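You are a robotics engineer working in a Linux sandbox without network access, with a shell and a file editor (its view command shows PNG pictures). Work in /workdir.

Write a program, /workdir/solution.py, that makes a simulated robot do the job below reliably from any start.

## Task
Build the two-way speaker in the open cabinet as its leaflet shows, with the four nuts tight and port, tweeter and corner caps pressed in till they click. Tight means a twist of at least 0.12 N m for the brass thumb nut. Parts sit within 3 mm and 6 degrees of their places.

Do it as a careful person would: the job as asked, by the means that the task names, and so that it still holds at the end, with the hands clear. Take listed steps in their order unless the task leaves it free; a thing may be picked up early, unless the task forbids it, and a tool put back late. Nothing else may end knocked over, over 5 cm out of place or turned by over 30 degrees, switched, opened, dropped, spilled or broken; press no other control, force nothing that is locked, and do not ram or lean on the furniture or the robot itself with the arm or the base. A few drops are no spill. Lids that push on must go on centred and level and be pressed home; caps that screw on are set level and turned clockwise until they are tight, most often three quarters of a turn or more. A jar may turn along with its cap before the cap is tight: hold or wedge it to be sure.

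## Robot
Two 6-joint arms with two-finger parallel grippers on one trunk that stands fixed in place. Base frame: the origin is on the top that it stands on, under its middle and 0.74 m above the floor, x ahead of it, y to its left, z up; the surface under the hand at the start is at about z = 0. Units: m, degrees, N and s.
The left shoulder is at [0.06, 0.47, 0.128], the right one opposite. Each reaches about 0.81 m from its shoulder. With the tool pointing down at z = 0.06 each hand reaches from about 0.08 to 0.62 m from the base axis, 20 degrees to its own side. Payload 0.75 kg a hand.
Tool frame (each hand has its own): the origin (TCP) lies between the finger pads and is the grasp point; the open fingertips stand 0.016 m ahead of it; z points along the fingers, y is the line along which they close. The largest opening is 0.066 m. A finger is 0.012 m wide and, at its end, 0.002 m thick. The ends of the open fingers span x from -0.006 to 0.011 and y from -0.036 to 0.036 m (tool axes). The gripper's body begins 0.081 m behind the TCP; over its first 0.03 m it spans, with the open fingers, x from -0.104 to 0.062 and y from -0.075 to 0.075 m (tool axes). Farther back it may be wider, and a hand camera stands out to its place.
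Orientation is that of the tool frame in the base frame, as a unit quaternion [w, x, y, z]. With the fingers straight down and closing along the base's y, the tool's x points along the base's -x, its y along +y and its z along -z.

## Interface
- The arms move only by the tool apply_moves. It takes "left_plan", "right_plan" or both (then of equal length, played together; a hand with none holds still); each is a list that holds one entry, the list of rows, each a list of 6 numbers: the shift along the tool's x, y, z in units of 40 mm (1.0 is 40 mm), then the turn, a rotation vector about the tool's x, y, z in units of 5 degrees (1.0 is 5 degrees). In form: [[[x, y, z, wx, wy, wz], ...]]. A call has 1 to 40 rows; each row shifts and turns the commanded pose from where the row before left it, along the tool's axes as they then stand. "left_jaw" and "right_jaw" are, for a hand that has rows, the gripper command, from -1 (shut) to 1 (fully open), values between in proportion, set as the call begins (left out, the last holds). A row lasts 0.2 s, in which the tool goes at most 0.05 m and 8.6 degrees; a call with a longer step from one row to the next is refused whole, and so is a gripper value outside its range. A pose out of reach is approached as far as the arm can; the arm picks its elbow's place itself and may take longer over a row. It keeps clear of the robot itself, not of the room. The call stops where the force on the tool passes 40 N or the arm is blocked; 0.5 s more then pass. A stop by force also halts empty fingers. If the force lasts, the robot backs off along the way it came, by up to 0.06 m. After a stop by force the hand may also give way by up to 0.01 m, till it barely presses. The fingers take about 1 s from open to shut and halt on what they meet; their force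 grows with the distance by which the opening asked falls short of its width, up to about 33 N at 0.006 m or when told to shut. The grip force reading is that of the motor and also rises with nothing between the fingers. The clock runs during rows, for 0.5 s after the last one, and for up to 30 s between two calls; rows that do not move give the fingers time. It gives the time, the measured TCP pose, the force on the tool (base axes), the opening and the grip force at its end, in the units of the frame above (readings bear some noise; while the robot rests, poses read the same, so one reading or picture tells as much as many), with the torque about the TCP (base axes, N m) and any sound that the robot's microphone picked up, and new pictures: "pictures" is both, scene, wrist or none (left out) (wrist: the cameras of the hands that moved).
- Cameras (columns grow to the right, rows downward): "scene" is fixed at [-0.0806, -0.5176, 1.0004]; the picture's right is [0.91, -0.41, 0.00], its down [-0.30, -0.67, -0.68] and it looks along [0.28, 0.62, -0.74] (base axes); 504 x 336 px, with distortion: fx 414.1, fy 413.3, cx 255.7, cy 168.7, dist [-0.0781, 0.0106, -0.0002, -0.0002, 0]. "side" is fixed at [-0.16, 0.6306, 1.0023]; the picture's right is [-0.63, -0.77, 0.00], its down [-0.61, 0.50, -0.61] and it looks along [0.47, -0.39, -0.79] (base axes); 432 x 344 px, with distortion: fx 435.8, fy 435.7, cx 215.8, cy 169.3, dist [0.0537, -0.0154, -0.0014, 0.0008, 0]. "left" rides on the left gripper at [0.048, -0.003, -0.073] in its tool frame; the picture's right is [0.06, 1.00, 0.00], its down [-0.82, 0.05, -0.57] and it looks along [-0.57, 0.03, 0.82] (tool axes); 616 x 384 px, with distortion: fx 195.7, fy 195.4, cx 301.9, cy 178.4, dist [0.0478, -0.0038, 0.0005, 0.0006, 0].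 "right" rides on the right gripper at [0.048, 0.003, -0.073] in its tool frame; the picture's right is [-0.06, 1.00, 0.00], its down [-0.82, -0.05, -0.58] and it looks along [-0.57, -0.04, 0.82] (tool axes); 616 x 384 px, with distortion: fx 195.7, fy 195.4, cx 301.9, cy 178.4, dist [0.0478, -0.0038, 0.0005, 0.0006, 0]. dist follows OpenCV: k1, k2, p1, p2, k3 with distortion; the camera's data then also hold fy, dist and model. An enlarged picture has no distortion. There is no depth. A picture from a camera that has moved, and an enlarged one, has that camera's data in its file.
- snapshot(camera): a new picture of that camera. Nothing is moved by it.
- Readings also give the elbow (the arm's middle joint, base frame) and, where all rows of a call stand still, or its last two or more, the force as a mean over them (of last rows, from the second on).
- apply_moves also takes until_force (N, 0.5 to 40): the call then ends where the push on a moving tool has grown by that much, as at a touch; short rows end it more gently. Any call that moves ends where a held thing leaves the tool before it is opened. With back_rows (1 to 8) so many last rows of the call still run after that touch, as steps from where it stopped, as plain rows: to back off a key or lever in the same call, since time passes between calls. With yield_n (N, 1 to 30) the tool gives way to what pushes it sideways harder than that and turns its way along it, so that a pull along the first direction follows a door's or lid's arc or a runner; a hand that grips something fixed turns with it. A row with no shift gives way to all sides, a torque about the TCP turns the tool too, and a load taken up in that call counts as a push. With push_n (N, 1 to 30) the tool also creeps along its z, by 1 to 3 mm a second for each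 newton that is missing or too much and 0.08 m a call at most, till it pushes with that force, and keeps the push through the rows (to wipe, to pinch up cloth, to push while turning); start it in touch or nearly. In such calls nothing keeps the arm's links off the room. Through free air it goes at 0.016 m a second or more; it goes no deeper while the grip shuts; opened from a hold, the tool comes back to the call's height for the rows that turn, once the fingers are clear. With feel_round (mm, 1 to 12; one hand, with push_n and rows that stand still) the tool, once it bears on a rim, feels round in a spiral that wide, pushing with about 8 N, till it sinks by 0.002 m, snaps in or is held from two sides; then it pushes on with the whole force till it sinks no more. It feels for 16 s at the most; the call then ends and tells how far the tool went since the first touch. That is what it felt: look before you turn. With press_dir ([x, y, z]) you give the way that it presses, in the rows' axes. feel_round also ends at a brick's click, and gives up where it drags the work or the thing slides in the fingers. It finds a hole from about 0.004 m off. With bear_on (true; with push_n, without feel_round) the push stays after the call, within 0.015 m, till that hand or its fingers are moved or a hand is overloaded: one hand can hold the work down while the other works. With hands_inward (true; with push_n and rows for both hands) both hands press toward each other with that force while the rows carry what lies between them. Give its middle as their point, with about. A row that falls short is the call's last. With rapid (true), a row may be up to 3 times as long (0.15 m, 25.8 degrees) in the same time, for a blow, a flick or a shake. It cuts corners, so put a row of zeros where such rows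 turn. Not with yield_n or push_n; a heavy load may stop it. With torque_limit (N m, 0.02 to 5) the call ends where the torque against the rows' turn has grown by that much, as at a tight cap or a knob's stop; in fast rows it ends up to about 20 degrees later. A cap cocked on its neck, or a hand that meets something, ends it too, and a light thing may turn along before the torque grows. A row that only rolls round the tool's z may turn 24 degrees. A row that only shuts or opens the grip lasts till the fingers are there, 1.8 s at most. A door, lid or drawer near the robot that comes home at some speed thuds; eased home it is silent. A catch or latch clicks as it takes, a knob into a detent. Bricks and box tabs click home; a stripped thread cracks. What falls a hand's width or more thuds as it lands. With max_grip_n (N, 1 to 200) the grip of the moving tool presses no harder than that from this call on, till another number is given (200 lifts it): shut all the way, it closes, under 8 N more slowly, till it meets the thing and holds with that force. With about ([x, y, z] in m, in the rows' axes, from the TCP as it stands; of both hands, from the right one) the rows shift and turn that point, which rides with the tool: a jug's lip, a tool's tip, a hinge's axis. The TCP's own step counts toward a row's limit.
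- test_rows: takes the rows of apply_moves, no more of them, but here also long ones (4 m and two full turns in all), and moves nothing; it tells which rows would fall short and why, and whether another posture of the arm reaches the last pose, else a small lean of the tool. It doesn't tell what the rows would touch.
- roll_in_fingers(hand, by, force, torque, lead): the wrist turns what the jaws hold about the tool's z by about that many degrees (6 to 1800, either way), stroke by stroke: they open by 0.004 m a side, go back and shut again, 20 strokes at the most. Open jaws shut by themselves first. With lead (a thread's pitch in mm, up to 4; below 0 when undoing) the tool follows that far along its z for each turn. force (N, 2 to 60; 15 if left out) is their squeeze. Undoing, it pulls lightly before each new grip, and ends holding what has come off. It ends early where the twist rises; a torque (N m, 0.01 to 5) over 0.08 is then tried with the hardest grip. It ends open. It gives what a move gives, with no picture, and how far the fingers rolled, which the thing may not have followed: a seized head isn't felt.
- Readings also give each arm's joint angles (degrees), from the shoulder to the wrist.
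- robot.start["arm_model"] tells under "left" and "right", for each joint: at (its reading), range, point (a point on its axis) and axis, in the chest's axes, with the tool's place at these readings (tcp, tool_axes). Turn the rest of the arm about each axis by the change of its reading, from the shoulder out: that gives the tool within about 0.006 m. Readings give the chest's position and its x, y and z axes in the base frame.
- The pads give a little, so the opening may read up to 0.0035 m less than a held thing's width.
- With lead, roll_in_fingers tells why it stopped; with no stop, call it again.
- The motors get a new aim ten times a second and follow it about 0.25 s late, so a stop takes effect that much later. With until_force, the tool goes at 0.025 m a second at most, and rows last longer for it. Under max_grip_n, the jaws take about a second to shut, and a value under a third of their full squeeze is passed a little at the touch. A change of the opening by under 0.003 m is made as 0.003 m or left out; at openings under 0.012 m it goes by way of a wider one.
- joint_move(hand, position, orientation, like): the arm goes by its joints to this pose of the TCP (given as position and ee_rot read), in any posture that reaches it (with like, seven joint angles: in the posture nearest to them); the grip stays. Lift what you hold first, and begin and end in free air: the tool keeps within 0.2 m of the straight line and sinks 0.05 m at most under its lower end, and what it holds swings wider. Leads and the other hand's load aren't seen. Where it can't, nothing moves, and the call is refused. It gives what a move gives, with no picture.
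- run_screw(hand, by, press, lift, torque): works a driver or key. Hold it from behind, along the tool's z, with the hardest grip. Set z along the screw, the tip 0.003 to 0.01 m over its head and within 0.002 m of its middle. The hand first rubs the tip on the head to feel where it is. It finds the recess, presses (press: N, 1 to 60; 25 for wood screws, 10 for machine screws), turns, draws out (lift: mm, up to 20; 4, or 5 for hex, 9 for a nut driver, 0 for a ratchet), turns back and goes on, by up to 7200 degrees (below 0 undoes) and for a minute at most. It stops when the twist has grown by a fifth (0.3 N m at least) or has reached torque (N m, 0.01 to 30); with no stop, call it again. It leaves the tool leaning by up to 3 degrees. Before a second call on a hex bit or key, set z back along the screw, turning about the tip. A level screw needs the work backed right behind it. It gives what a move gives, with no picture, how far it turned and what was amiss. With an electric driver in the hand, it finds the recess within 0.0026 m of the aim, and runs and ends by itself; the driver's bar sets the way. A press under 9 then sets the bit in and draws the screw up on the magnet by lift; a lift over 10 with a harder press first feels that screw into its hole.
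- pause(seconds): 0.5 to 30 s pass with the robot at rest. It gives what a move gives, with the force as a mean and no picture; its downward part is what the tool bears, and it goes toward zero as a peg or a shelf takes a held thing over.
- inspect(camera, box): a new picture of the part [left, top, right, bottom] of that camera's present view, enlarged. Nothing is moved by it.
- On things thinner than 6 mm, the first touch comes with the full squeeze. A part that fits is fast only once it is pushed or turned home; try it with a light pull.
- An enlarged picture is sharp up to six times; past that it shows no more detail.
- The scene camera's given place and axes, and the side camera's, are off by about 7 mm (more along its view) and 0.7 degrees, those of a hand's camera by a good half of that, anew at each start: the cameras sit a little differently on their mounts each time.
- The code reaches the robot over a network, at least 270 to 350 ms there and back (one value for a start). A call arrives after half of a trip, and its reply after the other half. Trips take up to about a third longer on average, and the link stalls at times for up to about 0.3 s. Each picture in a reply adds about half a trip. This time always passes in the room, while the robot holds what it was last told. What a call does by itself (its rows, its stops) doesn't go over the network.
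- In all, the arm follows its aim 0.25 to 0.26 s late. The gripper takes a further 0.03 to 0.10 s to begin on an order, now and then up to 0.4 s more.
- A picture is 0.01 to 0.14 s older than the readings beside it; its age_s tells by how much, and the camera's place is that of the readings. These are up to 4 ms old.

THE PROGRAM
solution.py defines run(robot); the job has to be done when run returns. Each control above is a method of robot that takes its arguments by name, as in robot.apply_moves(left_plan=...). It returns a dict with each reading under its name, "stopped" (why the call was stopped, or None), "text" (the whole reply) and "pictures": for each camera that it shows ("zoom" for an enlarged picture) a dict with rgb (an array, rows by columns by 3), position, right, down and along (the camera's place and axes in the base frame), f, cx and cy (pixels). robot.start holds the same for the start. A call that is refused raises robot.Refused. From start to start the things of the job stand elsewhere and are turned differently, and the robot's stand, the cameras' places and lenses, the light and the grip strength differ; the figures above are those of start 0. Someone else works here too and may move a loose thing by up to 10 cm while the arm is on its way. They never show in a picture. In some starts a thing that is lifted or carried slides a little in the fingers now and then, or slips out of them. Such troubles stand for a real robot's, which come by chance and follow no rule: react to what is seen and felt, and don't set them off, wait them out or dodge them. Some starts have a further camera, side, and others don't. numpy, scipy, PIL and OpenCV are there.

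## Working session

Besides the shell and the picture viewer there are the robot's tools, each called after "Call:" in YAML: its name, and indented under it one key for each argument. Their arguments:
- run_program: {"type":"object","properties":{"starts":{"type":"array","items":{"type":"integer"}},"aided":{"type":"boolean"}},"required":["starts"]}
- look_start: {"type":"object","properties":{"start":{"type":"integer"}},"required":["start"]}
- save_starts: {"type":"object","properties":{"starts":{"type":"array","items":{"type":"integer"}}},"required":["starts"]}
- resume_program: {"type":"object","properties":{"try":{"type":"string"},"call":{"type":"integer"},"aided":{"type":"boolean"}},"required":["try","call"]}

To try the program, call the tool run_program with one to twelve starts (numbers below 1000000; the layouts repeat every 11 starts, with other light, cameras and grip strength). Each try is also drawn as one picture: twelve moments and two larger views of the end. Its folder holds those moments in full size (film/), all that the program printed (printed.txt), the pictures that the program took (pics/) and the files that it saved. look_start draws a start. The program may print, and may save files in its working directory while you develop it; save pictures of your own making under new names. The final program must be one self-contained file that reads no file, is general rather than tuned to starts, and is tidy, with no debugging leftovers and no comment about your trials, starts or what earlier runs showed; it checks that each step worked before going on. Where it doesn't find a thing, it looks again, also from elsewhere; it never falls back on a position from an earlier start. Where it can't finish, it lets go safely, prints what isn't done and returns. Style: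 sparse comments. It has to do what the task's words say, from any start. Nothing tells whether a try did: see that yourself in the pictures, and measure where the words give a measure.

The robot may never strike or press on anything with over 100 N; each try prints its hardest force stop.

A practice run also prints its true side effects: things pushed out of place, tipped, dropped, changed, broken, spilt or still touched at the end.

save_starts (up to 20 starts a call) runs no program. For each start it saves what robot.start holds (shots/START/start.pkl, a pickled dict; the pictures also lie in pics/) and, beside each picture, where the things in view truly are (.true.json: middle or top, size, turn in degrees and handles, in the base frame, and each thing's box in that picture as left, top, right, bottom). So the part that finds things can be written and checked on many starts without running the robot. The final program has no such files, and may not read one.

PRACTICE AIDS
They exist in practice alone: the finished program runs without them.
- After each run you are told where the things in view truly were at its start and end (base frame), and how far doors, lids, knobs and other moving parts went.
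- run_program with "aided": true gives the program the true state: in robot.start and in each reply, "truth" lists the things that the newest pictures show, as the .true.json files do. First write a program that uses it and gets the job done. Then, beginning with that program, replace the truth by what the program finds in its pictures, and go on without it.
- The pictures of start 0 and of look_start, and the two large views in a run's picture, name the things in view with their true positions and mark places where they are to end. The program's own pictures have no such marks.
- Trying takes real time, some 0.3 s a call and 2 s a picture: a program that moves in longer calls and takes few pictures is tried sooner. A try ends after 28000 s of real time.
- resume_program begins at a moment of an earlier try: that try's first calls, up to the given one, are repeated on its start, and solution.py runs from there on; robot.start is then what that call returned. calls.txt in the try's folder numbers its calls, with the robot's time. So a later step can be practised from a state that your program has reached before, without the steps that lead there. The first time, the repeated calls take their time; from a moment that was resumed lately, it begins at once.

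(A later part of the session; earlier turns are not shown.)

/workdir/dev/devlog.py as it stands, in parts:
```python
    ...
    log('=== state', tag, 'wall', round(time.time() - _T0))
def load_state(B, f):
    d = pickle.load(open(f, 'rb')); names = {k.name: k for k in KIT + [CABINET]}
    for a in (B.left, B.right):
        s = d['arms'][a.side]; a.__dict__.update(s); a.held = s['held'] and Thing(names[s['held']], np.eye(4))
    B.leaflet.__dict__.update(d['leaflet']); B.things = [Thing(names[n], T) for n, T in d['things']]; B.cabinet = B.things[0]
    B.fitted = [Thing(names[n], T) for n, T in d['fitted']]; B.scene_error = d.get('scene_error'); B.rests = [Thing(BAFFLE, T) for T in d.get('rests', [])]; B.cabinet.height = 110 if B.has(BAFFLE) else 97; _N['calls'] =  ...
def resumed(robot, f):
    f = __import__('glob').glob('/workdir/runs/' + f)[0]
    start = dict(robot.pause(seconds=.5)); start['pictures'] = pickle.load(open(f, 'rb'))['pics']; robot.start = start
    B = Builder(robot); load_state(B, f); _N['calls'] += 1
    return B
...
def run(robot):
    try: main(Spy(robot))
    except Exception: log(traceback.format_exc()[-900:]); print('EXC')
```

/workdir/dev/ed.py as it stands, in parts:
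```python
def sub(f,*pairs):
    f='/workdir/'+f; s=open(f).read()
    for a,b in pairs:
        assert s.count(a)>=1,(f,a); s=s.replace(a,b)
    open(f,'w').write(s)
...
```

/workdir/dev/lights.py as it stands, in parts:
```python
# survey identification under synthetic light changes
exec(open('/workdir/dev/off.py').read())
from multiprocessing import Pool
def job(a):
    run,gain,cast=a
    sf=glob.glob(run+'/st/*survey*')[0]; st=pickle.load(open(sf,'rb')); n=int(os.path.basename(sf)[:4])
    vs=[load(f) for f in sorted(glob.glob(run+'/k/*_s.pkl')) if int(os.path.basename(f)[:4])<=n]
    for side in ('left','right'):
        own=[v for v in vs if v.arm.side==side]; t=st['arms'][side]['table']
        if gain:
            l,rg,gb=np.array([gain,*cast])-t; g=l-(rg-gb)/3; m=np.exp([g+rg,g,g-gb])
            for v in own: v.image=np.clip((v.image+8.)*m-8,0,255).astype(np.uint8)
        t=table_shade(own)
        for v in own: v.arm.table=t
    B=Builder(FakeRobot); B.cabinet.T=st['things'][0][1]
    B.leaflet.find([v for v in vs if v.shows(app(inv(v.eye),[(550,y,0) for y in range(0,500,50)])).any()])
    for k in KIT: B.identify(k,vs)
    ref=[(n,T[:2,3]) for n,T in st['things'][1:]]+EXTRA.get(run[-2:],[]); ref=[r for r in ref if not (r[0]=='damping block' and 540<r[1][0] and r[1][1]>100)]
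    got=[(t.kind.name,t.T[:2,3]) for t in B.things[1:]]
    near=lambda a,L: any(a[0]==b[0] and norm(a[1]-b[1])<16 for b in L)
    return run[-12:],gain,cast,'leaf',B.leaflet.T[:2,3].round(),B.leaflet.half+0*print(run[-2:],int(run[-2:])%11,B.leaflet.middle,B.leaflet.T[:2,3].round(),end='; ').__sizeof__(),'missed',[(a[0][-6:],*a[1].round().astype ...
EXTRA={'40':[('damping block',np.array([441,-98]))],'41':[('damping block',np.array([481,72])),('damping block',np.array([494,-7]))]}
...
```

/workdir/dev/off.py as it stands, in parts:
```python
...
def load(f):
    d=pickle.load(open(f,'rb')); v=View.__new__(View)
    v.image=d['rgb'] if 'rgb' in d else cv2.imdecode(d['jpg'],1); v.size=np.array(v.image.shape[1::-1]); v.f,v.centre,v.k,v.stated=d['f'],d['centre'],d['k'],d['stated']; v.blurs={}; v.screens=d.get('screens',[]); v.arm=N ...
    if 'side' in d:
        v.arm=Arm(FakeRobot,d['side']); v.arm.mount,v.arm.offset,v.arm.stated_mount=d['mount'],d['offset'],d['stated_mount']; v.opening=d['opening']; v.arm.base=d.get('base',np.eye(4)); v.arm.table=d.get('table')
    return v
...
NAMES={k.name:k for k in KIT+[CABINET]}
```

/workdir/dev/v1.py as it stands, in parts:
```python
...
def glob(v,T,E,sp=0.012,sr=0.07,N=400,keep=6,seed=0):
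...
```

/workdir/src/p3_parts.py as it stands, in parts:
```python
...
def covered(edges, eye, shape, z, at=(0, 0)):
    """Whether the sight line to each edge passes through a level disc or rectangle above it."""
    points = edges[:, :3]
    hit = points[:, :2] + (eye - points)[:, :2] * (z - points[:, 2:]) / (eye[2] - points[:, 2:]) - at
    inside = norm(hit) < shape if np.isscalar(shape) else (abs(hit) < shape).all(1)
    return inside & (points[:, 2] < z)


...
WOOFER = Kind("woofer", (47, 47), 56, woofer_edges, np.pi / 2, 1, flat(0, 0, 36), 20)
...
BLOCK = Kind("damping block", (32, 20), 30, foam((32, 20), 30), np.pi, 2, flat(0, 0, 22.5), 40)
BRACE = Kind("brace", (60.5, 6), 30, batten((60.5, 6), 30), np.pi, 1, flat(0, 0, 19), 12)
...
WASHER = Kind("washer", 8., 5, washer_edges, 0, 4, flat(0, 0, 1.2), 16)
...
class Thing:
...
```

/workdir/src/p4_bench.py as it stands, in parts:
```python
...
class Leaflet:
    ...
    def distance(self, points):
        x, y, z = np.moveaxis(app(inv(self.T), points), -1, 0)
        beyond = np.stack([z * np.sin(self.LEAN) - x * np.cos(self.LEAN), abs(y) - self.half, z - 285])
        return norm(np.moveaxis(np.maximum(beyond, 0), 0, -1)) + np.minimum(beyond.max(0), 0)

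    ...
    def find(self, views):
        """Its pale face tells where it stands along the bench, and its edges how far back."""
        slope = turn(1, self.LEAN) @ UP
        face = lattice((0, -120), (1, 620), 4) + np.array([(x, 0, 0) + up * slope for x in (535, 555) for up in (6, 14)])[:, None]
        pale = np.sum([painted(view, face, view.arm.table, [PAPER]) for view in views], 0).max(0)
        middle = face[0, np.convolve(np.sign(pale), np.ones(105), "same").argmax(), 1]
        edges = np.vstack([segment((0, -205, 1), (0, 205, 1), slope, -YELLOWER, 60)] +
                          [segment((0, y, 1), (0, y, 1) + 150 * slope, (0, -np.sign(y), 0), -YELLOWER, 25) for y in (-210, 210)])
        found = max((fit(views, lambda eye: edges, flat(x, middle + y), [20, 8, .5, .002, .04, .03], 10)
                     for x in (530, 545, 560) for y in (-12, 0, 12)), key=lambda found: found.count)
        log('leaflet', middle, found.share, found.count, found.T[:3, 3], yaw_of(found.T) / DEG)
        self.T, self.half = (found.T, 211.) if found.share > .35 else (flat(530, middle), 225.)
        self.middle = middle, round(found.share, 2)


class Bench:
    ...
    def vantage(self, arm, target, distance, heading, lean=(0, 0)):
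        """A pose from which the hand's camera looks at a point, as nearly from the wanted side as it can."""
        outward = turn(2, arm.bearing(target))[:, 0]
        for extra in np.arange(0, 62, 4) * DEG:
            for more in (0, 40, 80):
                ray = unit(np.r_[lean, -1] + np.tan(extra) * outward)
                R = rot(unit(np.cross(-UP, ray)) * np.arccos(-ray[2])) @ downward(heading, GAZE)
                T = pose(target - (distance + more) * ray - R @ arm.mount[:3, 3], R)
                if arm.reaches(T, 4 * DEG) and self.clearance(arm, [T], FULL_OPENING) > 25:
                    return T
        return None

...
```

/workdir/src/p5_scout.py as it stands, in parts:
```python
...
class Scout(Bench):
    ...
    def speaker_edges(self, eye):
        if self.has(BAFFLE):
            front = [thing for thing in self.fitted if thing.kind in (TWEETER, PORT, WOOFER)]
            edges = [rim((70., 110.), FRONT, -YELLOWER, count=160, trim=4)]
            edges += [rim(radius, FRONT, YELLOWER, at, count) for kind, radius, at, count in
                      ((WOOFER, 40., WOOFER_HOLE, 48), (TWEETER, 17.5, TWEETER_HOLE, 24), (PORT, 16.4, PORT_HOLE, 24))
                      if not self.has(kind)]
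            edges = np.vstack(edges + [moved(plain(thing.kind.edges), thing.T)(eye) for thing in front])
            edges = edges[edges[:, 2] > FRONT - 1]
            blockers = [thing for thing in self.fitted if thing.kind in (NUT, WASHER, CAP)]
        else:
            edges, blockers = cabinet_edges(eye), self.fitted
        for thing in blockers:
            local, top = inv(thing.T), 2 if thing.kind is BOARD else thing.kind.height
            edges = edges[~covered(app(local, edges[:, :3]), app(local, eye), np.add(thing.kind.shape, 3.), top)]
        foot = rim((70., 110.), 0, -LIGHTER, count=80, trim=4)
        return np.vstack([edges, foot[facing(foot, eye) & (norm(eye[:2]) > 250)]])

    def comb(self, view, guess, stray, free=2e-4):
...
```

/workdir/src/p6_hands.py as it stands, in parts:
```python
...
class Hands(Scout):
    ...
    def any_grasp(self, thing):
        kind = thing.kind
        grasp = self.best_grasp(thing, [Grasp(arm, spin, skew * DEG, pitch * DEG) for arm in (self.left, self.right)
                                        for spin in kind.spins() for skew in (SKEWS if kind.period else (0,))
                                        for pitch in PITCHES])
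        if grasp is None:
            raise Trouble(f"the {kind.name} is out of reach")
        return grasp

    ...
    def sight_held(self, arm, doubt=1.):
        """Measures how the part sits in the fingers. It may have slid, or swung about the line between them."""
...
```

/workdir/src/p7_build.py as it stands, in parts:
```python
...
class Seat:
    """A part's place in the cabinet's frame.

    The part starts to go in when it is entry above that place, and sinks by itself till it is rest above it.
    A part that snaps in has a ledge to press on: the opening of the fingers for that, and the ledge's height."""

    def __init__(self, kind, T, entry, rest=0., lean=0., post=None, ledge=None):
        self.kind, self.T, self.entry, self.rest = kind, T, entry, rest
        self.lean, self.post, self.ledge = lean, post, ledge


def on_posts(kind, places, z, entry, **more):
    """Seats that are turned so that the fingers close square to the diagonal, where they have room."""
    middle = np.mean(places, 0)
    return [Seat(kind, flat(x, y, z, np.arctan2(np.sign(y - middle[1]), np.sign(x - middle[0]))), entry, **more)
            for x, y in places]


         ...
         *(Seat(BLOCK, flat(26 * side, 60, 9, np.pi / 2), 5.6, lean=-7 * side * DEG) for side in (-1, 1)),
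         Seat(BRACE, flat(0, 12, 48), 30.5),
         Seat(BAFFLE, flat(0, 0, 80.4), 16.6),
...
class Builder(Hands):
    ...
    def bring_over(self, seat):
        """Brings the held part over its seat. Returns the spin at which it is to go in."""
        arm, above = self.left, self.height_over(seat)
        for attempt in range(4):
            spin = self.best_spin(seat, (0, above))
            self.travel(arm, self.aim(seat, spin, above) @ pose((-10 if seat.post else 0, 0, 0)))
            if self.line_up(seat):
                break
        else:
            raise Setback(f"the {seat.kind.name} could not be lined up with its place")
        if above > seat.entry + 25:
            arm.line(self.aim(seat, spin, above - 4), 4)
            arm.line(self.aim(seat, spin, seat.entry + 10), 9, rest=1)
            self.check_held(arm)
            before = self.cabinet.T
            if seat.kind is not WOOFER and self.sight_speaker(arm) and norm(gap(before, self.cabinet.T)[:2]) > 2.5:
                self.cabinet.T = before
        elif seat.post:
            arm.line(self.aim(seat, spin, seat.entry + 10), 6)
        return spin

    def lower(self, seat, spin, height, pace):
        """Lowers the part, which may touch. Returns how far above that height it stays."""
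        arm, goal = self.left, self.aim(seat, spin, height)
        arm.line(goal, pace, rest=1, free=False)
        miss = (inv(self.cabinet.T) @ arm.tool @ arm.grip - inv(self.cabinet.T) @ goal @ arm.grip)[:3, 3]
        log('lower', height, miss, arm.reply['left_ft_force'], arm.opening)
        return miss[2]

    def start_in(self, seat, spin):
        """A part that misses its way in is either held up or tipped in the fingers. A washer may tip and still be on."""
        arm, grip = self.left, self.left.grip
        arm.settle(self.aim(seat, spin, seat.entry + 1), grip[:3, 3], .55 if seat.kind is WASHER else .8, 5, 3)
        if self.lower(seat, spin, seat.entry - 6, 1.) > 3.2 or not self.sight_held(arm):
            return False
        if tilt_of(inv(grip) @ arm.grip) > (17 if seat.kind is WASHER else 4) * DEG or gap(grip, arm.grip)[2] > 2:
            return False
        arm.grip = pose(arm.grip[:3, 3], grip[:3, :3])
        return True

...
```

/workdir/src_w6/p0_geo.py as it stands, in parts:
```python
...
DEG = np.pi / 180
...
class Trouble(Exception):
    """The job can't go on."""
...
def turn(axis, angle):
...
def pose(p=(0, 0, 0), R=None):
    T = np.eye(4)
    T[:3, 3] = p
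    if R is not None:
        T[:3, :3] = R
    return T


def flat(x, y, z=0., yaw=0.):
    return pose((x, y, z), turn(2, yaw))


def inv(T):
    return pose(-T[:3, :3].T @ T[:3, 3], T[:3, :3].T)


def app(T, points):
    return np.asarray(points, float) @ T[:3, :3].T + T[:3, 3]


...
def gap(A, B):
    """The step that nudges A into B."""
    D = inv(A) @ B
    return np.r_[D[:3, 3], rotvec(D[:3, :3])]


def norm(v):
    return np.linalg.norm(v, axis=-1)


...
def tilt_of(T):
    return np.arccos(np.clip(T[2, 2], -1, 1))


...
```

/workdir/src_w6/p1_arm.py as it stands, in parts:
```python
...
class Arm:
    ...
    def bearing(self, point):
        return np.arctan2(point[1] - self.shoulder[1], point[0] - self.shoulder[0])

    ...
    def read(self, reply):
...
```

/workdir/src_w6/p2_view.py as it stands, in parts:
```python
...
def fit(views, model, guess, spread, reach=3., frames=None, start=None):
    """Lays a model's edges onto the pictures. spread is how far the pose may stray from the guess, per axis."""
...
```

```bash
cd /workdir && cat > /tmp/e.py <<'E'
exec(open('/workdir/dev/ed.py').read())
sub('dev/lights.py',("B.leaflet.half+0*print(run[-2:],int(run[-2:])%11,B.leaflet.middle,B.leaflet.T[:2,3].round(),end='; ').__sizeof__(),'missed'","B.leaflet.half,'missed'"))
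sub('src/p4_bench.py',("        self.middle = middle, round(found.share, 2)\n",""),
 ("""        for extra in np.arange(0, 62, 4) * DEG:
            for more in (0, 40, 80):""","""        for extra in np.r_[0:62:4, -8:-40:-8] * DEG:
            for more in (0, 40, 80):"""))
E
python3 /tmp/e.py; cat > /tmp/b.py <<'E'
exec(open('/workdir/dev/off.py').read())
src=open('/workdir/dev/devlog.py').read()
exec(src[src.index('def load_state'):src.index('def resumed')]); _N={}
B=Builder(FakeRobot); load_state(B,sorted(glob.glob('/workdir/runs/026_start45/st/*'))[-1])
for p in [(179,511),(191,531),(150,380),(120,330),(185,470),(100,340),(60,300),(200,560),(60,120),(60,-80),(650,-100),(560,560),(35,-70),(510,400),(515,200)]:
    middle=np.array([*p,6.]); size=11
    stands = [(arm.side[0], B.vantage(arm, middle, 130 + 2 * size, arm.bearing(middle) + turned,.4 * turn(2, arm.bearing(middle) + aside)[:2, 0]))
                  for turned, aside in ((0, 0), (1, 1), (-1, -1)) for arm in (B.left,B.right)]
    print(p,[(s,int(norm((T@B.left.mount)[:3,3]-middle))) for s,T in stands if T is not None])
E
python3 /tmp/b.py; cat > /tmp/i.py <<'E'
exec(open('/workdir/dev/off.py').read())
import collections
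D=collections.defaultdict(list)
for f in sorted(glob.glob('/workdir/runs/026_start*/k/*speaker.pkl')):
    if 'start41' in f: continue
    v=load(f); d=v.d
    if not v.arm: continue
    n=int(os.path.basename(f)[:4]); held=os.path.exists(f.replace('%04d_speaker'%n,'%04d_held'%(n-1)))
    B=Builder(FakeRobot); B.fitted=[Thing(NAMES[n],T) for n,T in d['fitted']]
    r=fit([v],B.speaker_edges,d['T'],[2.5, 2.5, .04, 2e-4, 2e-4, .015], 2.5)
    if r.information is None: continue
    I=r.information[np.ix_([0,1,5],[0,1,5])]+np.diag([1e-3,1e-3,1]); s=np.sqrt(np.diag(np.linalg.inv(I)))
    D[len(B.fitted),held].append((s[0],s[1],r.count,r.share))
for k in sorted(D):
    a=np.array(D[k]); print(k,len(a),'sigma max',a[:,:2].max(0),'med',np.median(a[:,:2],0),'count min',a[:,2].min(),'share min %.2f'%a[:,3].min())
E
python3 /tmp/i.py
```

```text
(179, 511) [('l', 231), ('l', 191), ('l', 191)]
(191, 531) [('l', 231), ('l', 231), ('l', 191)]
(150, 380) [('l', 231), ('l', 231), ('l', 191)]
(120, 330) [('l', 231), ('l', 231), ('l', 231)]
(185, 470) [('l', 231), ('l', 191), ('l', 191)]
(100, 340) [('l', 231), ('l', 231), ('l', 231)]
(60, 300) [('l', 231), ('r', 225), ('l', 231), ('r', 225), ('l', 231)]
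(200, 560) [('l', 231), ('l', 231), ('l', 191)]
(60, 120) [('l', 231), ('l', 231), ('l', 191)]
(60, -80) [('r', 225), ('r', 225), ('r', 225)]
(650, -100) [('r', 225), ('r', 225), ('r', 185)]
(560, 560) [('l', 151), ('l', 151), ('l', 151)]
(35, -70) [('r', 225), ('r', 225), ('r', 225)]
(510, 400) [('l', 151), ('l', 151), ('l', 151)]
(515, 200) [('l', 151), ('r', 225), ('l', 151), ('r', 225), ('l', 191), ('r', 225)]
(0, True) 20 sigma max [0.25 0.14] med [0.12 0.09] count min 46.0 share min 0.77
(1, False) 10 sigma max [0.11 0.09] med [0.1  0.09] count min 60.0 share min 0.83
(1, True) 18 sigma max [0.14 0.15] med [0.11 0.1 ] count min 38.0 share min 0.79
(2, False) 9 sigma max [0.11 0.09] med [0.1  0.09] count min 55.0 share min 0.84
(2, True) 18 sigma max [0.15 0.23] med [0.12 0.12] count min 28.0 share min 0.68
(3, False) 10 sigma max [0.15 0.21] med [0.11 0.11] count min 45.0 share min 0.78
(3, True) 24 sigma max [31.62  0.14] med [0.33 0.11] count min 31.0 share min 0.70
(4, False) 12 sigma max [0.31 0.14] med [0.22 0.13] count min 33.0 share min 0.66
(5, False) 8 sigma max [0.07 0.07] med [0.06 0.06] count min 79.0 share min 0.76
(5, True) 16 sigma max [0.15 0.12] med [0.05 0.1 ] count min 29.0 share min 0.62
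(6, False) 8 sigma max [0.13 0.07] med [0.04 0.07] count min 112.0 share min 0.76
(6, True) 20 sigma max [0.14 0.11] med [0.12 0.06] count min 71.0 share min 0.78
(7, False) 8 sigma max [0.11 0.06] med [0.09 0.05] count min 112.0 share min 0.73
(8, False) 8 sigma max [0.08 0.05] med [0.04 0.05] count min 128.0 share min 0.71
(8, True) 9 sigma max [0.13 0.09] med [0.12 0.08] count min 58.0 share min 0.58
(9, False) 8 sigma max [0.11 0.14] med [0.11 0.09] count min 88.0 share min 0.63
(9, True) 8 sigma max [0.11 0.08] med [0.1  0.07] count min 69.0 share min 0.60
(10, False) 8 sigma max [0.08 0.07] med [0.07 0.06] count min 77.0 share min 0.61
(10, True) 10 sigma max [0.06 0.07] med [0.05 0.06] count min 107.0 share min 0.61
(11, False) 9 sigma max [0.07 0.07] med [0.05 0.07] count min 105.0 share min 0.68
(11, True) 10 sigma max [0.06 0.07] med [0.05 0.06] count min 107.0 share min 0.57
(12, False) 8 sigma max [0.06 0.08] med [0.05 0.07] count min 101.0 share min 0.60
(12, True) 9 sigma max [0.14 0.1 ] med [0.11 0.09] count min 67.0 share min 0.64
(13, False) 8 sigma max [0.08 0.09] med [0.07 0.06] count min 101.0 share min 0.67
(13, True) 8 sigma max [0.1  0.08] med [0.09 0.07] count min 67.0 share min 0.70
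(14, False) 8 sigma max [0.15 0.15] med [0.05 0.1 ] count min 71.0 share min 0.68
(14, True) 10 sigma max [0.06 0.09] med [0.05 0.07] count min 93.0 share min 0.60
(15, False) 8 sigma max [0.07 0.06] med [0.06 0.05] count min 140.0 share min 0.75
(15, True) 9 sigma max [0.06 0.09] med [0.06 0.07] count min 106.0 share min 0.61
(16, False) 10 sigma max [0.07 0.11] med [0.05 0.08] count min 84.0 share min 0.58
(16, True) 8 sigma max [0.27 0.16] med [0.15 0.14] count min 30.0 share min 0.72
(17, False) 8 sigma max [0.19 0.15] med [0.14 0.13] count min 38.0 share min 0.67
(17, True) 8 sigma max [0.23 0.13] med [0.18 0.11] count min 32.0 share min 0.78
(18, False) 8 sigma max [0.2  0.11] med [0.16 0.09] count min 34.0 share min 0.65
(18, True) 9 sigma max [0.22 0.11] med [0.18 0.1 ] count min 52.0 share min 1.00
(19, False) 8 sigma max [0.2 0.1] med [0.15 0.08] count min 61.0 share min 0.98
(19, True) 6 sigma max [0.21 0.11] med [0.19 0.1 ] count min 56.0 share min 0.90
(20, False) 6 sigma max [0.18 0.09] med [0.15 0.08] count min 58.0 share min 0.81
```

```bash
cd /workdir && for d in runs/026_* runs/023_*; do grep -A1 "lower 24.5" $d/log.txt | tail -2 | cut -d']' -f2- | cut -c1-62 | tr '\n' ' '; grep -A2 "lower 24.5" $d/log.txt | tail -1 | cut -d']' -f2 ; done; grep -h "SETBACK\|not in\|NOT SEATED\|stopped\|thud" runs/026_start4[23]/log.txt runs/026_start4[5-9]/log.txt runs/026_start50/log.txt | cut -c1-150
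```

```text
 lower 24.5 [ 0.9  -0.29 -0.49] [0.7, -1.6, 2.8] 10.8  held brace 0.81 39 [0.06 0.01 0.  ] [-0.01  0.27 -0.03]  lower 12.5 [ 0.99  0.4  -0.16
 lower 24.5 [ 1.15 -0.47 -1.25] [1.9, -3.3, 3.0] 10.9  held brace 0.78 39 [-0.19  0.02  0.3 ] [-0.    0.62  0.01]  lower 12.5 [ 0.84 -0.34  0.31
 lower 24.5 [1.73 1.52 3.19] [1.1, -2.6, 6.9] 10.9  held brace 0.65 32 [ 0.26 -0.05  0.36] [-0.    2.25  0.04]  lower 12.5 [2.98 0.93 2.6 
 lower 24.5 [-0.25  0.45  0.28] [0.5, 0.2, 3.7] 10.9  held brace 0.95 42 [ 0.   -0.01  0.01] [-0.08  0.07 -0.05]  lower 12.5 [-0.42  0.6   0.16
 lower 24.5 [ 0.17 -0.13  2.71] [-1.9, 0.0, 6.6] 10.7  held brace 0.7 33 [ 0.2  -0.02  0.12] [-0.12  0.66  0.21]  lower 12.5 [ 0.41 -0.01  1.9 
 lower 24.5 [2.05 0.02 0.75] [0.7, -2.2, 4.2] 10.9  held brace 0.86 44 [0.05 0.01 0.12] [ 0.04  0.59 -0.03]  lower 12.5 [2.06 0.36 0.02
 lower 24.5 [-1.5  -0.17  0.03] [0.6, 0.0, 3.0] 10.9  held brace 0.71 34 [ 0.   -0.01 -0.2 ] [-0.04 -1.44  0.03]  lower 12.5 [-1.58 -0.65  0.  
 lower 24.5 [1.38 0.04 0.41] [1.2, -3.3, 3.6] 10.8  held brace 0.85 41 [-0.59 -0.03  0.07] [-0.01  2.85  0.28]  lower 12.5 [ 0.7  -0.14 -0.16
 lower 24.5 [ 0.81 -0.46  2.33] [1.9, -0.3, 2.3] 10.9  held brace 0.71 34 [0.26 0.02 0.15] [-0.67 -0.7   0.13]  lower 12.5 [ 1.1  -0.67  2.44
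 lower 24.5 [ 0.71 -0.12 -0.73] [-0.2, -0.2, 1.4] 10.8  held brace 0.69 34 [ 0.21 -0.01  0.17] [-0.08  0.33  0.08]  lower 12.5 [ 1.11 -0.45  0.72
 lower 24.5 [ 0.5  -0.84 -1.64] [1.5, -2.1, 2.9] 10.9  held brace 0.78 38 [0.03 0.02 0.17] [-0.03  0.27 -0.03]  lower 12.5 [ 0.77 -0.56 -1.15
 lower 24.5 [ 1.24 -0.53 -0.49] [3.8, -2.1, 3.9] 10.8  held brace 0.78 35 [-0.03  0.02 -0.06] [ 0.08 -0.98 -0.03]  lower 12.5 [ 1.32 -0.46  0.9 
 lower 24.5 [ 1.23 -0.18  0.65] [-0.6, -2.9, 3.4] 10.8  held brace 0.8 35 [-0.41 -0.01 -0.22] [-0.26  0.38  0.01]  lower 12.5 [0.49 0.13 2.24
 lower 24.5 [ 1.78 -0.15  1.08] [1.2, -3.0, 4.5] 10.8  held brace 0.77 33 [0.23 0.   0.13] [-0.17  0.48 -0.14]  lower 12.5 [ 1.84 -0.22  1.  
 lower 24.5 [0.14 0.17 1.81] [0.5, -0.4, 2.3] 10.8  held brace 0.89 40 [ 0.   -0.    0.09] [-0.03 -0.18 -0.06]  lower 12.5 [0.3  0.04 1.72
 lower 24.5 [1.73 0.18 2.88] [1.6, -3.2, 6.4] 10.8  held brace 0.81 39 [-0.44 -0.05  0.54] [-0.02 -1.61  0.01]  lower 12.5 [ 2.7  -0.25  0.97
[554 1027s] not in
[637 1185s]   ~ apply_moves {'stopped': 'stopped in row 13 (left hand): the torque grew by the amount asked; the commanded pose is now the measured on
[787 1485s]   ~ apply_moves {'stopped': 'stopped in row 8 (left hand): the torque grew by the amount asked; the commanded pose is now the measured one
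[877 1668s]   ~ apply_moves {'stopped': 'stopped in row 14 (left hand): the torque grew by the amount asked; the commanded pose is now the measured on
[639 1149s]   ~ apply_moves {'stopped': 'stopped in row 14 (left hand): the torque grew by the amount asked; the commanded pose is now the measured on
[730 1325s]   ~ apply_moves {'stopped': 'stopped in row 3 (left hand): the torque grew by the amount asked; the commanded pose is now the measured one
[820 1501s]   ~ apply_moves {'stopped': 'stopped in row 10 (left hand): the torque grew by the amount asked; the commanded pose is now the measured on
[918 1691s]   ~ apply_moves {'stopped': 'stopped in row 14 (left hand): the torque grew by the amount asked; the commanded pose is now the measured on
[517 950s] not in
[534 975s] not in
[661 1221s]   ~ apply_moves {'stopped': 'stopped in row 13 (left hand): the torque grew by the amount asked; the commanded pose is now the measured on
[729 1369s]   ~ apply_moves {'stopped': 'stopped in row 9 (left hand): the torque grew by the amount asked; the commanded pose is now the measured one
[812 1533s]   ~ apply_moves {'stopped': 'stopped in row 2 (left hand): the torque grew by the amount asked; the commanded pose is now the measured one
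[913 1740s]   ~ apply_moves {'stopped': 'stopped in row 12 (left hand): the torque grew by the amount asked; the commanded pose is now the measured on
[361 707s] not in
[688 1306s]   ~ apply_moves {'stopped': 'stopped in row 13 (left hand): the torque grew by the amount asked; the commanded pose is now the measured on
[759 1457s]   ~ apply_moves {'stopped': 'stopped in row 15 (left hand): the torque grew by the amount asked; the commanded pose is now the measured on
[814 1562s] not in
[856 1657s]   ~ apply_moves {'stopped': 'stopped in row 9 (left hand): the torque grew by the amount asked; the commanded pose is now the measured one
[945 1844s]   ~ apply_moves {'stopped': 'stopped in row 13 (left hand): the torque grew by the amount asked; the commanded pose is now the measured on
[200 402s] not in
[370 707s] not in
[472 873s] not in
[726 1351s]   ~ apply_moves {'stopped': 'stopped in row 13 (left hand): the torque grew by the amount asked; the commanded pose is now the measured on
[830 1562s]   ~ apply_moves {'stopped': 'stopped in row 15 (left hand): the torque grew by the amount asked; the commanded pose is now the measured on
[933 1773s]   ~ apply_moves {'stopped': 'stopped in row 10 (left hand): the torque grew by the amount asked; the commanded pose is now the measured on
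[1034 1980s]   ~ apply_moves {'stopped': 'stopped in row 14 (left hand): the torque grew by the amount asked; the commanded pose is now the measured o
[1173 2214s]   ~ apply_moves {'stopped': 'stopped in row 3 (left hand): the force on the tool passed its limit at 40 N (the readings are from after th
[213 424s] not in
[259 496s] not in
[268 510s] not in
[283 534s] not in
[295 552s] not in
[297 555s] SETBACK the baffle would not go in
[632 1143s] not in
[636 1148s] SETBACK the washer hangs askew in the fingers
[741 1350s]   ~ apply_moves {'stopped': 'stopped in row 12 (left hand): the torque grew by the amount asked; the commanded pose is now the measured on
[831 1544s]   ~ apply_moves {'stopped': 'stopped in row 2 (left hand): the torque grew by the amount asked; the commanded pose is now the measured one
[925 1737s]   ~ apply_moves {'stopped': 'stopped in row 9 (left hand): the torque grew by the amount asked; the commanded pose is now the measured one
[1013 1911s]   ~ apply_moves {'stopped': 'stopped in row 13 (left hand): the torque grew by the amount asked; the commanded pose is now the measured o
[1029 1934s]   ~ apply_moves {'stopped': 'stopped in row 1 (left hand): the held thing left the tool; the commanded pose is now the measured one'}
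[1048 1963s] NOT SEATED False
[1056 1978s]   ~ apply_moves {'stopped': 'stopped in row 2 (left hand): the torque grew by the amount asked; the commanded pose is now the measured on
[1066 1990s] NOT SEATED False
[1074 2004s]   ~ apply_moves {'stopped': 'stopped in row 2 (left hand): the torque grew by the amount asked; the commanded pose is now the measured on
[622 1118s] not in
[670 1220s]   ~ apply_moves {'stopped': 'stopped in row 12 (left hand): the torque grew by the amount asked; the commanded pose is now the measured on
[766 1404s]   ~ apply_moves {'stopped': 'stopped in row 3 (left hand): the torque grew by the amount asked; the commanded pose is now the measured one
[855 1583s]   ~ apply_moves {'stopped': 'stopped in row 10 (left hand): the torque grew by the amount asked; the commanded pose is now the measured on
[955 1780s]   ~ apply_moves {'stopped': 'stopped in row 15 (left hand): the torque grew by the amount asked; the commanded pose is now the measured on
[261 496s]   ~ apply_moves {'stopped': 'stopped in row 4 (left hand): the held thing left the tool; the commanded pose is now the measured one'}
[261 496s] SETBACK the baffle slipped out of the fingers
[689 1248s]   ~ apply_moves {'stopped': 'stopped in row 12 (left hand): the torque grew by the amount asked; the commanded pose is now the measured on
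[755 1380s]   ~ apply_moves {'stopped': 'stopped in row 15 (left hand): the torque grew by the amount asked; the commanded pose is now the measured on
[820 1495s] not in
[862 1589s]   ~ apply_moves {'stopped': 'stopped in row 9 (left hand): the torque grew by the amount asked; the commanded pose is now the measured one
[911 1678s] not in
[974 1803s]   ~ apply_moves {'stopped': 'stopped in row 13 (left hand): the torque grew by the amount asked; the commanded pose is now the measured on
[1104 2021s] not in
```

```bash
cd /workdir && cat > /tmp/e.py <<'E'
exec(open('/workdir/dev/ed.py').read())
sub('src/p7_build.py',
 ("""    A part that snaps in has a ledge to press on: the opening of the fingers for that, and the ledge's height.\"\"\"""",
  """    A part that snaps in has a ledge to press on: the opening of the fingers for that, and the ledge's height.
    The camera sees the place best with the hand moved by peek along its x.\"\"\""""),
 ("lean=0., post=None, ledge=None):","lean=0., post=None, ledge=None, peek=0.):"),
 ("self.lean, self.post, self.ledge = lean, post, ledge","self.lean, self.post, self.ledge, self.peek = lean, post, ledge, peek"),
 ("entry, **more)\n            for","entry, peek=-10, **more)\n            for"),
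 ("Seat(BRACE, flat(0, 12, 48), 30.5)","Seat(BRACE, flat(0, 12, 48), 30.5, peek=24)"),
 ("pose((-10 if seat.post else 0, 0, 0))","pose((seat.peek, 0, 0))"),
 ("if seat.kind is not WOOFER and self.sight_speaker","if seat.kind not in (WOOFER, BRACE) and self.sight_speaker"),
 ("""        if self.lower(seat, spin, seat.entry - 6, 1.) > 3.2 or not self.sight_held(arm):
            return False
        if tilt_of(inv(grip) @ arm.grip) > (17 if seat.kind is WASHER else 4) * DEG or gap(grip, arm.grip)[2] > 2:
            return False
""","""        for deep, lag in [(6, 3.2)] + [(13, 4.5)] * (seat.kind is BRACE):
            if self.lower(seat, spin, seat.entry - deep, 1.) > lag or not self.sight_held(arm):
                return False
            if tilt_of(inv(grip) @ arm.grip) > (17 if seat.kind is WASHER else 4) * DEG or gap(grip, arm.grip)[2] > 2:
                return False
"""))
sub('src/p5_scout.py',
 ("""            edges = edges[~covered(app(local, edges[:, :3]), app(local, eye), np.add(thing.kind.shape, 3.), top)]
""","""            edges = edges[~covered(app(local, edges[:, :3]), app(local, eye), np.add(thing.kind.shape, 3.), top)]
            if thing.kind is BLOCK:
                edges = edges[thing.distance(edges[:, :3]) > 6]
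"""))
sub('src/p6_hands.py',("        if grasp is None:\n            raise Trouble(f\"the {kind.name} is out of reach\")","        if grasp is None or grasp.room < -6:\n            raise Trouble(f\"the {kind.name} is out of reach\")"))
E
python3 /tmp/e.py; grep -v "settle" runs/026_start48/log.txt | awk -F'[][ ]' '$2>=203 && $2<=335' | cut -c1-130 | head -70
```

```text
[203 406s] speaker 0.86 38 [-0.54 -0.08  0.  ] [ 0.    0.   -0.03]
[213 424s] lower 24.5 [-0.7   1.36  4.37] [0.2, 2.9, 8.7] 10.9
[213 424s] not in
[217 430s] held brace 0.96 45 [0.09 0.01 0.08] [-0.01 -0.45 -0.06]
[218 430s] speaker 0.88 45 [ 0.27 -0.05  0.03] [-0.    0.   -0.15]
[221 433s] held brace 0.91 43 [-0.04 -0.02  0.02] [-0.02 -0.18 -0.02]
[222 433s] speaker 0.86 37 [-0.12  0.16 -0.01] [ 0.   -0.    0.12]
[232 452s] lower 24.5 [-1.5  -0.17  0.03] [0.6, 0.0, 3.0] 10.9
[233 452s] held brace 0.71 34 [ 0.   -0.01 -0.2 ] [-0.04 -1.44  0.03]
[234 454s] lower 12.5 [-1.58 -0.65  0.  ] [2.4, -0.8, 2.8] 10.9
[235 456s] lower 0.5 [-1.65 -0.45  1.95] [2.1, -0.1, 5.6] 10.9
[236 458s] lower -2.0 [-1.16 -0.24  3.12] [1.7, -0.3, 6.5] 10.9
[240 463s] speaker 0.72 33 [ 0.18 -0.2   0.01] [-0.    0.   -0.09]
[241 463s] seat both 0.86 [ 1.37 -0.46  0.01] 0.86 [ 0.26 -1.21  1.18]
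[241 463s] seat brace 0.86 56 [ 1.37 -0.46  0.01] [0.  0.  0.1]
[241 463s] === state brace wall 389
[242 463s] watch 3 0.82 136 [-2.71  0.07  0.  ] [-0.   -0.    0.09]
[244 469s] sight baffle 0.81 85 [0.5  0.31 0.17]
[248 477s] take baffle left spin 0.0 pitch 0.0 room 15.1 miss 0.29 high 0.27
[249 479s] shut 47.7 31.4
[252 482s] held baffle 0.81 58 [2.92 0.55 0.44] [ 0.18 -0.09  2.89]
[254 487s] held baffle 0.79 57 [ 0.   -0.04 -0.02] [-0.01  0.08 -0.  ]
[255 487s] watch 5 0.82 89 [ 0.04 -0.28 -0.  ] [-0.    0.   -0.03]
[259 496s] lower 10.6 [0.52 0.13 6.45] [-0.3, 0.5, 16.8] 47.7
[259 496s] not in
[263 501s] held baffle 0.76 55 [-0.01 -0.01  0.02] [ 0.26 -0.   -0.09]
[264 501s] watch 5 0.8 87 [ 0.09  0.06 -0.  ] [-0.    0.   -0.01]
[268 510s] lower 10.6 [1.   0.2  6.45] [0.1, -1.8, 17.2] 47.7
[268 510s] not in
[272 514s] held baffle 0.78 56 [-0.09  0.04  0.12] [-0.09  0.59 -0.03]
[273 514s] watch 5 0.84 89 [ 0.03  0.04 -0.  ] [-0.    0.   -0.01]
[283 534s] lower 10.6 [0.79 0.04 5.98] [0.3, -0.8, 14.9] 47.7
[283 534s] not in
[287 539s] held baffle 0.79 57 [-0.02 -0.02 -0.09] [ 0.34  0.39 -0.02]
[288 539s] watch 5 0.83 90 [-0.03  0.02 -0.  ] [-0.    0.    0.01]
[295 552s] lower 10.6 [1.24 0.26 6.49] [1.4, -1.1, 15.6] 47.7
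[295 552s] not in
[297 555s] SETBACK the baffle would not go in
[300 562s] held baffle 0.73 52 [-0.   -0.02 -0.03] [0.05 0.2  0.01]
[302 566s] set down baffle [360.49 346.8   12.89]
[306 570s] watch 5 0.83 172 [-0.01  0.31  0.  ] [-0.   -0.    0.01]
[308 575s] speaker 0.95 140 [-3.12 -0.24 -0.01] [-0.    0.    0.16]
[309 575s] watch 3 0.86 179 [3.12 0.14 0.  ] [-0.   -0.   -0.16]
[311 580s] sight baffle 0.86 94 [-0.3  -0.04 -0.1 ]
[315 588s] take baffle left spin 0.0 pitch 0.0 room 15.27 miss 0.31 high 0.8
[316 590s] shut 47.7 31.9
[319 593s] held baffle 0.71 51 [2.81 0.54 0.83] [-0.2  -0.44  3.  ]
[321 598s] held baffle 0.79 58 [ 0.18  0.06 -0.53] [0.43 0.01 0.17]
[322 598s] watch 5 0.84 92 [-0.02 -0.18  0.  ] [-0.    0.   -0.03]
[326 607s] lower 10.6 [ 0.69 -0.02 -0.02] [1.6, -2.5, 2.2] 47.7
[327 607s] held baffle 0.82 60 [-0.15  0.1  -0.25] [ 0.01  0.83 -0.07]
[328 610s] lower -1.4 [0.45 0.36 1.75] [0.0, -0.5, 2.8] 47.7
[329 611s] lower -2.0 [0.46 0.31 2.19] [3.0, -0.7, 9.1] 47.7
[333 616s] speaker 0.9 133 [-0.39  1.36  0.05] [ 0.   -0.    0.02]
[334 616s] seat both 0.82 [0.04 0.01 0.03] 0.82 [-0.01 -0.03  0.5 ]
[334 616s] seat baffle 0.82 87 [0.04 0.01 0.03] [0.02 0.   0.03]
[334 616s] === state baffle wall 542
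```

```bash
cd /workdir && grep -v "settle" runs/026_start48/log.txt | awk -F'[][ ]' '$2>=955 && $2<=1090' | cut -c1-170; echo; awk -F'[][ ]' '$2>=1150 && $2<=1190' runs/026_start47/log.txt | cut -c1-170
```

```text
[956 1789s] held thumb nut 1.0 42 [-0.13  0.01  0.1 ] [-0.05  0.06  0.  ]
[958 1793s] set down thumb nut [189.39  29.87   0.65]
[962 1799s] sight thumb nut 1.0 63 [0.42 0.17 0.09]
[966 1807s] take thumb nut left spin 345.0 pitch 0.0 room 47.57 miss 0.7 high 0.8
[967 1808s] shut 19.5 32.3
[970 1811s] held thumb nut 1.0 42 [0.46 0.11 1.26] [-0.22  0.11  0.  ]
[972 1816s] held thumb nut 1.0 41 [-0.1   0.02  0.16] [ 0.06 -0.1  -0.  ]
[973 1816s] speaker 0.71 121 [ 0.18  0.09 -0.  ] [-0.   -0.   -0.01]
[974 1816s] post 1.0 32 [0.64 1.19 0.  ]
[979 1827s] lower 4.6 [0.79 0.61 1.09] [0.6, -0.6, 3.4] 19.5
[980 1827s] held thumb nut 0.98 40 [-0.3  -0.01  0.02] [-0.04  0.55 -0.  ]
[981 1829s] lower 2.3 [ 0.68 -0.04  2.02] [-1.5, 1.5, 7.8] 19.5
[984 1837s] stroke [ 0.43 -1.27 -0.54]
[988 1848s] stroke [ 1.2  -0.82 -1.08]
[992 1858s] stroke [ 0.46 -1.07 -2.01]
[996 1869s] stroke [ 0.06 -0.95 -2.55]
[1000 1880s] stroke [ 0.28 -0.71 -2.99]
[1007 1896s] stroke [-1.09  0.53  0.6 ]
[1011 1906s] stroke [-1.6   0.94  0.13]
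[1013 1911s]   ~ apply_moves {'stopped': 'stopped in row 13 (left hand): the torque grew by the amount asked; the commanded pose is now the measured one'}
[1015 1915s] stroke [-2.16 -0.19 -0.01]
[1029 1934s]   ~ apply_moves {'stopped': 'stopped in row 1 (left hand): the held thing left the tool; the commanded pose is now the measured one'}
[1034 1940s] not tight [0.03, 0.13, 0.26, -0.05, -0.04, 0.08, 0.04, 0.01, 0.02, 0.02, 0.01, 0.04]
[1037 1949s] stroke [-1.98 -5.09  0.6 ]
[1047 1963s] speaker 0.58 85 [-22.66  -5.47   0.01] [-0.    0.   -2.27]
[1048 1963s] seat both 0.95 [-1.52  1.09 -0.  ] 0.97 [-1.42  1.03  0.03]
[1048 1963s] seat thumb nut 0.95 61 [-1.52  1.09 -0.  ] [-0. -0. -0.]
[1048 1963s] NOT SEATED False
[1048 1963s] stroke [  4.23 -20.96  28.03]
[1056 1978s]   ~ apply_moves {'stopped': 'stopped in row 2 (left hand): the torque grew by the amount asked; the commanded pose is now the measured one'}
[1058 1980s] stroke [-0.35 -2.65 -0.14]
[1065 1990s] speaker 0.6 104 [-11.05  -4.22   0.02] [-0.    0.   -1.54]
[1066 1990s] seat both 0.94 [-1.04  0.51 -0.  ] 0.95 [-0.92  0.43  0.08]
[1066 1990s] seat thumb nut 0.94 60 [-1.04  0.51 -0.  ] [-0. -0. -0.]
[1066 1990s] NOT SEATED False
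[1066 1990s] stroke [  2.15 -10.96  29.48]
[1074 2004s]   ~ apply_moves {'stopped': 'stopped in row 2 (left hand): the torque grew by the amount asked; the commanded pose is now the measured one'}
[1076 2007s] stroke [ 0.28 -0.48 -0.05]
[1080 2011s] tight [0.13, 0.18, 0.27]
[1083 2015s] speaker 0.62 107 [-0.63 -0.11  0.03] [ 0.   -0.    0.06]
[1084 2015s] seat both 1.0 [-0.7   0.25 -0.  ] 1.0 [-0.72  0.22 -0.16]
[1084 2015s] seat thumb nut 1.0 64 [-0.7   0.25 -0.  ] [-0. -0. -0.]
[1084 2015s] === state nut wall 2734
[1086 2025s] sight corner cap 1.0 32 [ 0.29 -0.43  0.16]
[1090 2032s] take corner cap left spin 300.0 pitch 24.0 room 5.22 miss 0.57 high -0.93

[1152 2180s]   settle [-0.14  0.67  0.97] [-0.05  0.21 -0.16  0.25  0.04 -0.29] [28.18 28.76 69.9  -2.62 77.73 70.93]
[1153 2183s] lower 1.4 [-0.17  0.06 -0.4 ] [2.8, -0.4, 1.9] 17.0
[1154 2183s] held corner cap 1.0 21 [-0.02  0.02  0.  ] [ 0.01  0.02 -0.  ]
[1155 2184s] lower -0.7 [-0.1   0.06  1.52] [9.9, -5.3, 1.9] 17.0
[1162 2196s]   settle [-0.11  0.31 -0.8 ] [-0.02  0.06 -0.25  0.11  0.23 -0.29] [27.84 28.74 69.05 -1.81 78.87 70.21]
[1164 2199s] press [-60.97 100.16  91.18] [6.5, -5.0, 2.1] 0.0
[1165 2201s] press [-61.36  99.68  90.84] [8.6, -6.0, 7.1] 0.0
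[1166 2203s] press [-61.77  98.46  90.7 ] [6.0, -4.4, 9.3] 0.0
[1167 2204s] press [-61.77  98.39  90.54] [7.7, -3.3, 12.5] 0.0
[1168 2206s] press [-62.2   97.83  89.9 ] [9.5, -5.8, 15.6] 0.0
[1169 2208s] press [-62.35  97.65  89.7 ] [2.3, -1.3, 17.1] 0.0
[1170 2209s] press [-62.31  97.7   89.48] [5.8, -2.2, 23.1] 0.0
[1171 2211s] press [-62.58  97.83  89.31] [7.0, -2.9, 26.7] 0.0
[1172 2213s] press [-62.61  97.71  89.09] [7.3, -4.5, 33.9] 0.0
[1173 2214s]   ~ apply_moves {'stopped': 'stopped in row 3 (left hand): the force on the tool passed its limit at 40 N (the readings are from after the stop); the command
[1177 2219s] speaker 1.0 79 [1.01 0.51 0.  ] [ 0.    0.   -0.26]
[1178 2219s] seat both 0.89 [0.35 1.04 0.  ] 0.92 [0.19 1.06 0.34]
[1178 2219s] seat corner cap 0.89 34 [0.35 1.04 0.  ] [ 0.  0. -0.]
[1178 2219s] === state cap wall 2775
[1180 2227s] sight corner cap 0.97 37 [-0.29 -0.71  0.17]
[1184 2235s]   settle [ 1.14  0.89 -0.22] [ 0.28  0.02 -0.08 -0.09  0.    0.38] [ 74.31   2.05 131.71  -1.77  34.98  -2.38]
[1187 2240s]   settle [0.62 1.41 1.22] [ 0.27  0.34 -0.11 -0.21 -0.28  0.57] [ 74.3    2.36 131.68  -1.9   34.69  -2.19]
[1190 2245s]   settle [ 0.07 -0.08 -0.63] [-0.12 -0.07 -0.08  0.29  0.23 -0.35] [ 73.92   1.95 131.71  -1.4   35.2   -3.1 ]
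[1190 2245s] take corner cap left spin 285.0 pitch -8.0 room 56.61 miss 0.11 high 0.63
```

```bash
cd /workdir && grep -h "tight \[" runs/02[136]*/log.txt | cut -d']' -f2- | tr -d ' ' | sed 's/tight//; s/0\././g' | tr '\n' ' '; grep -h "1173 2214" runs/026_start47/log.txt | cut -c150-
```

```text
[.15,.21,.24] [.24,.17,.14,.29,.33] [.2,.22,.3] [.23,.32] [.13,.12,.22,.26] [.32,.26] [.17,.25,.31] [.02,.15,.25,.27] [.17,.24,.28] [.25,.3] [.22,.23] [.09,.14,.33] [.15,.23,.31] [.22,.27] [.23,.26] [.3,.21] [.19,.14,.16,.3] [.29,.25] [.24,.26] [.15,.26,.31] [.33,.35] [.2,.23,.28] [.27,.21] [.15,.18,.28] [.17,.31] [.03,.1,.2,.2,.28] [.31,.29] [.24,.29] [.09,.23,.26] not[.08,.12,.15,.19,.18,-.04,.12,.16,.01,-.02,-.01,.03] [.21,.17,.06,.11,.25,.29] [.16,.14,.13,.19,.26] [.32,.29] [.33,.28] [.18,.07,.16,.26,.32] [.21,.16,.11,.1,.24,.31] [.3,.34] [.3,.34] [.21,.16,.14,.24,.3] [.01,.19,.21,.25] [.2,.19,.26] [.38,.36] [.31,.23] [.18,.15,.08,.12,.23,.26] [.19,.27] [.23,.22] [.27,.23] [.06,.14,.15,.13,.22,.22,.31] [.02,.19,.22,.29] [.3,.31] [.2,.21,.09,.2,.25] [.3,.27] [.3,.35] [.13,.06,.2,.36] [.22,.24] [.09,.22,.22,.24] [.17,.27] [.3,.27] [.27,.33] [.17,.01,.2,.31] [.22,.16,.08,.13,.31,.3] not[.03,.13,.26,-.05,-.04,.08,.04,.01,.02,.02,.01,.04] [.13,.18,.27] [.04,.15,.2,.22,.27] [.31,.26] [.15,.2,.24,.28] [.09,.11,.3,.31] [.12,.27,.33] [.2,.14,.13,.05,.22,.26] [.3,.24] [.13,.26,.33] he stop); the commanded pose is now the measured one', 'heard': 'snap'}
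```

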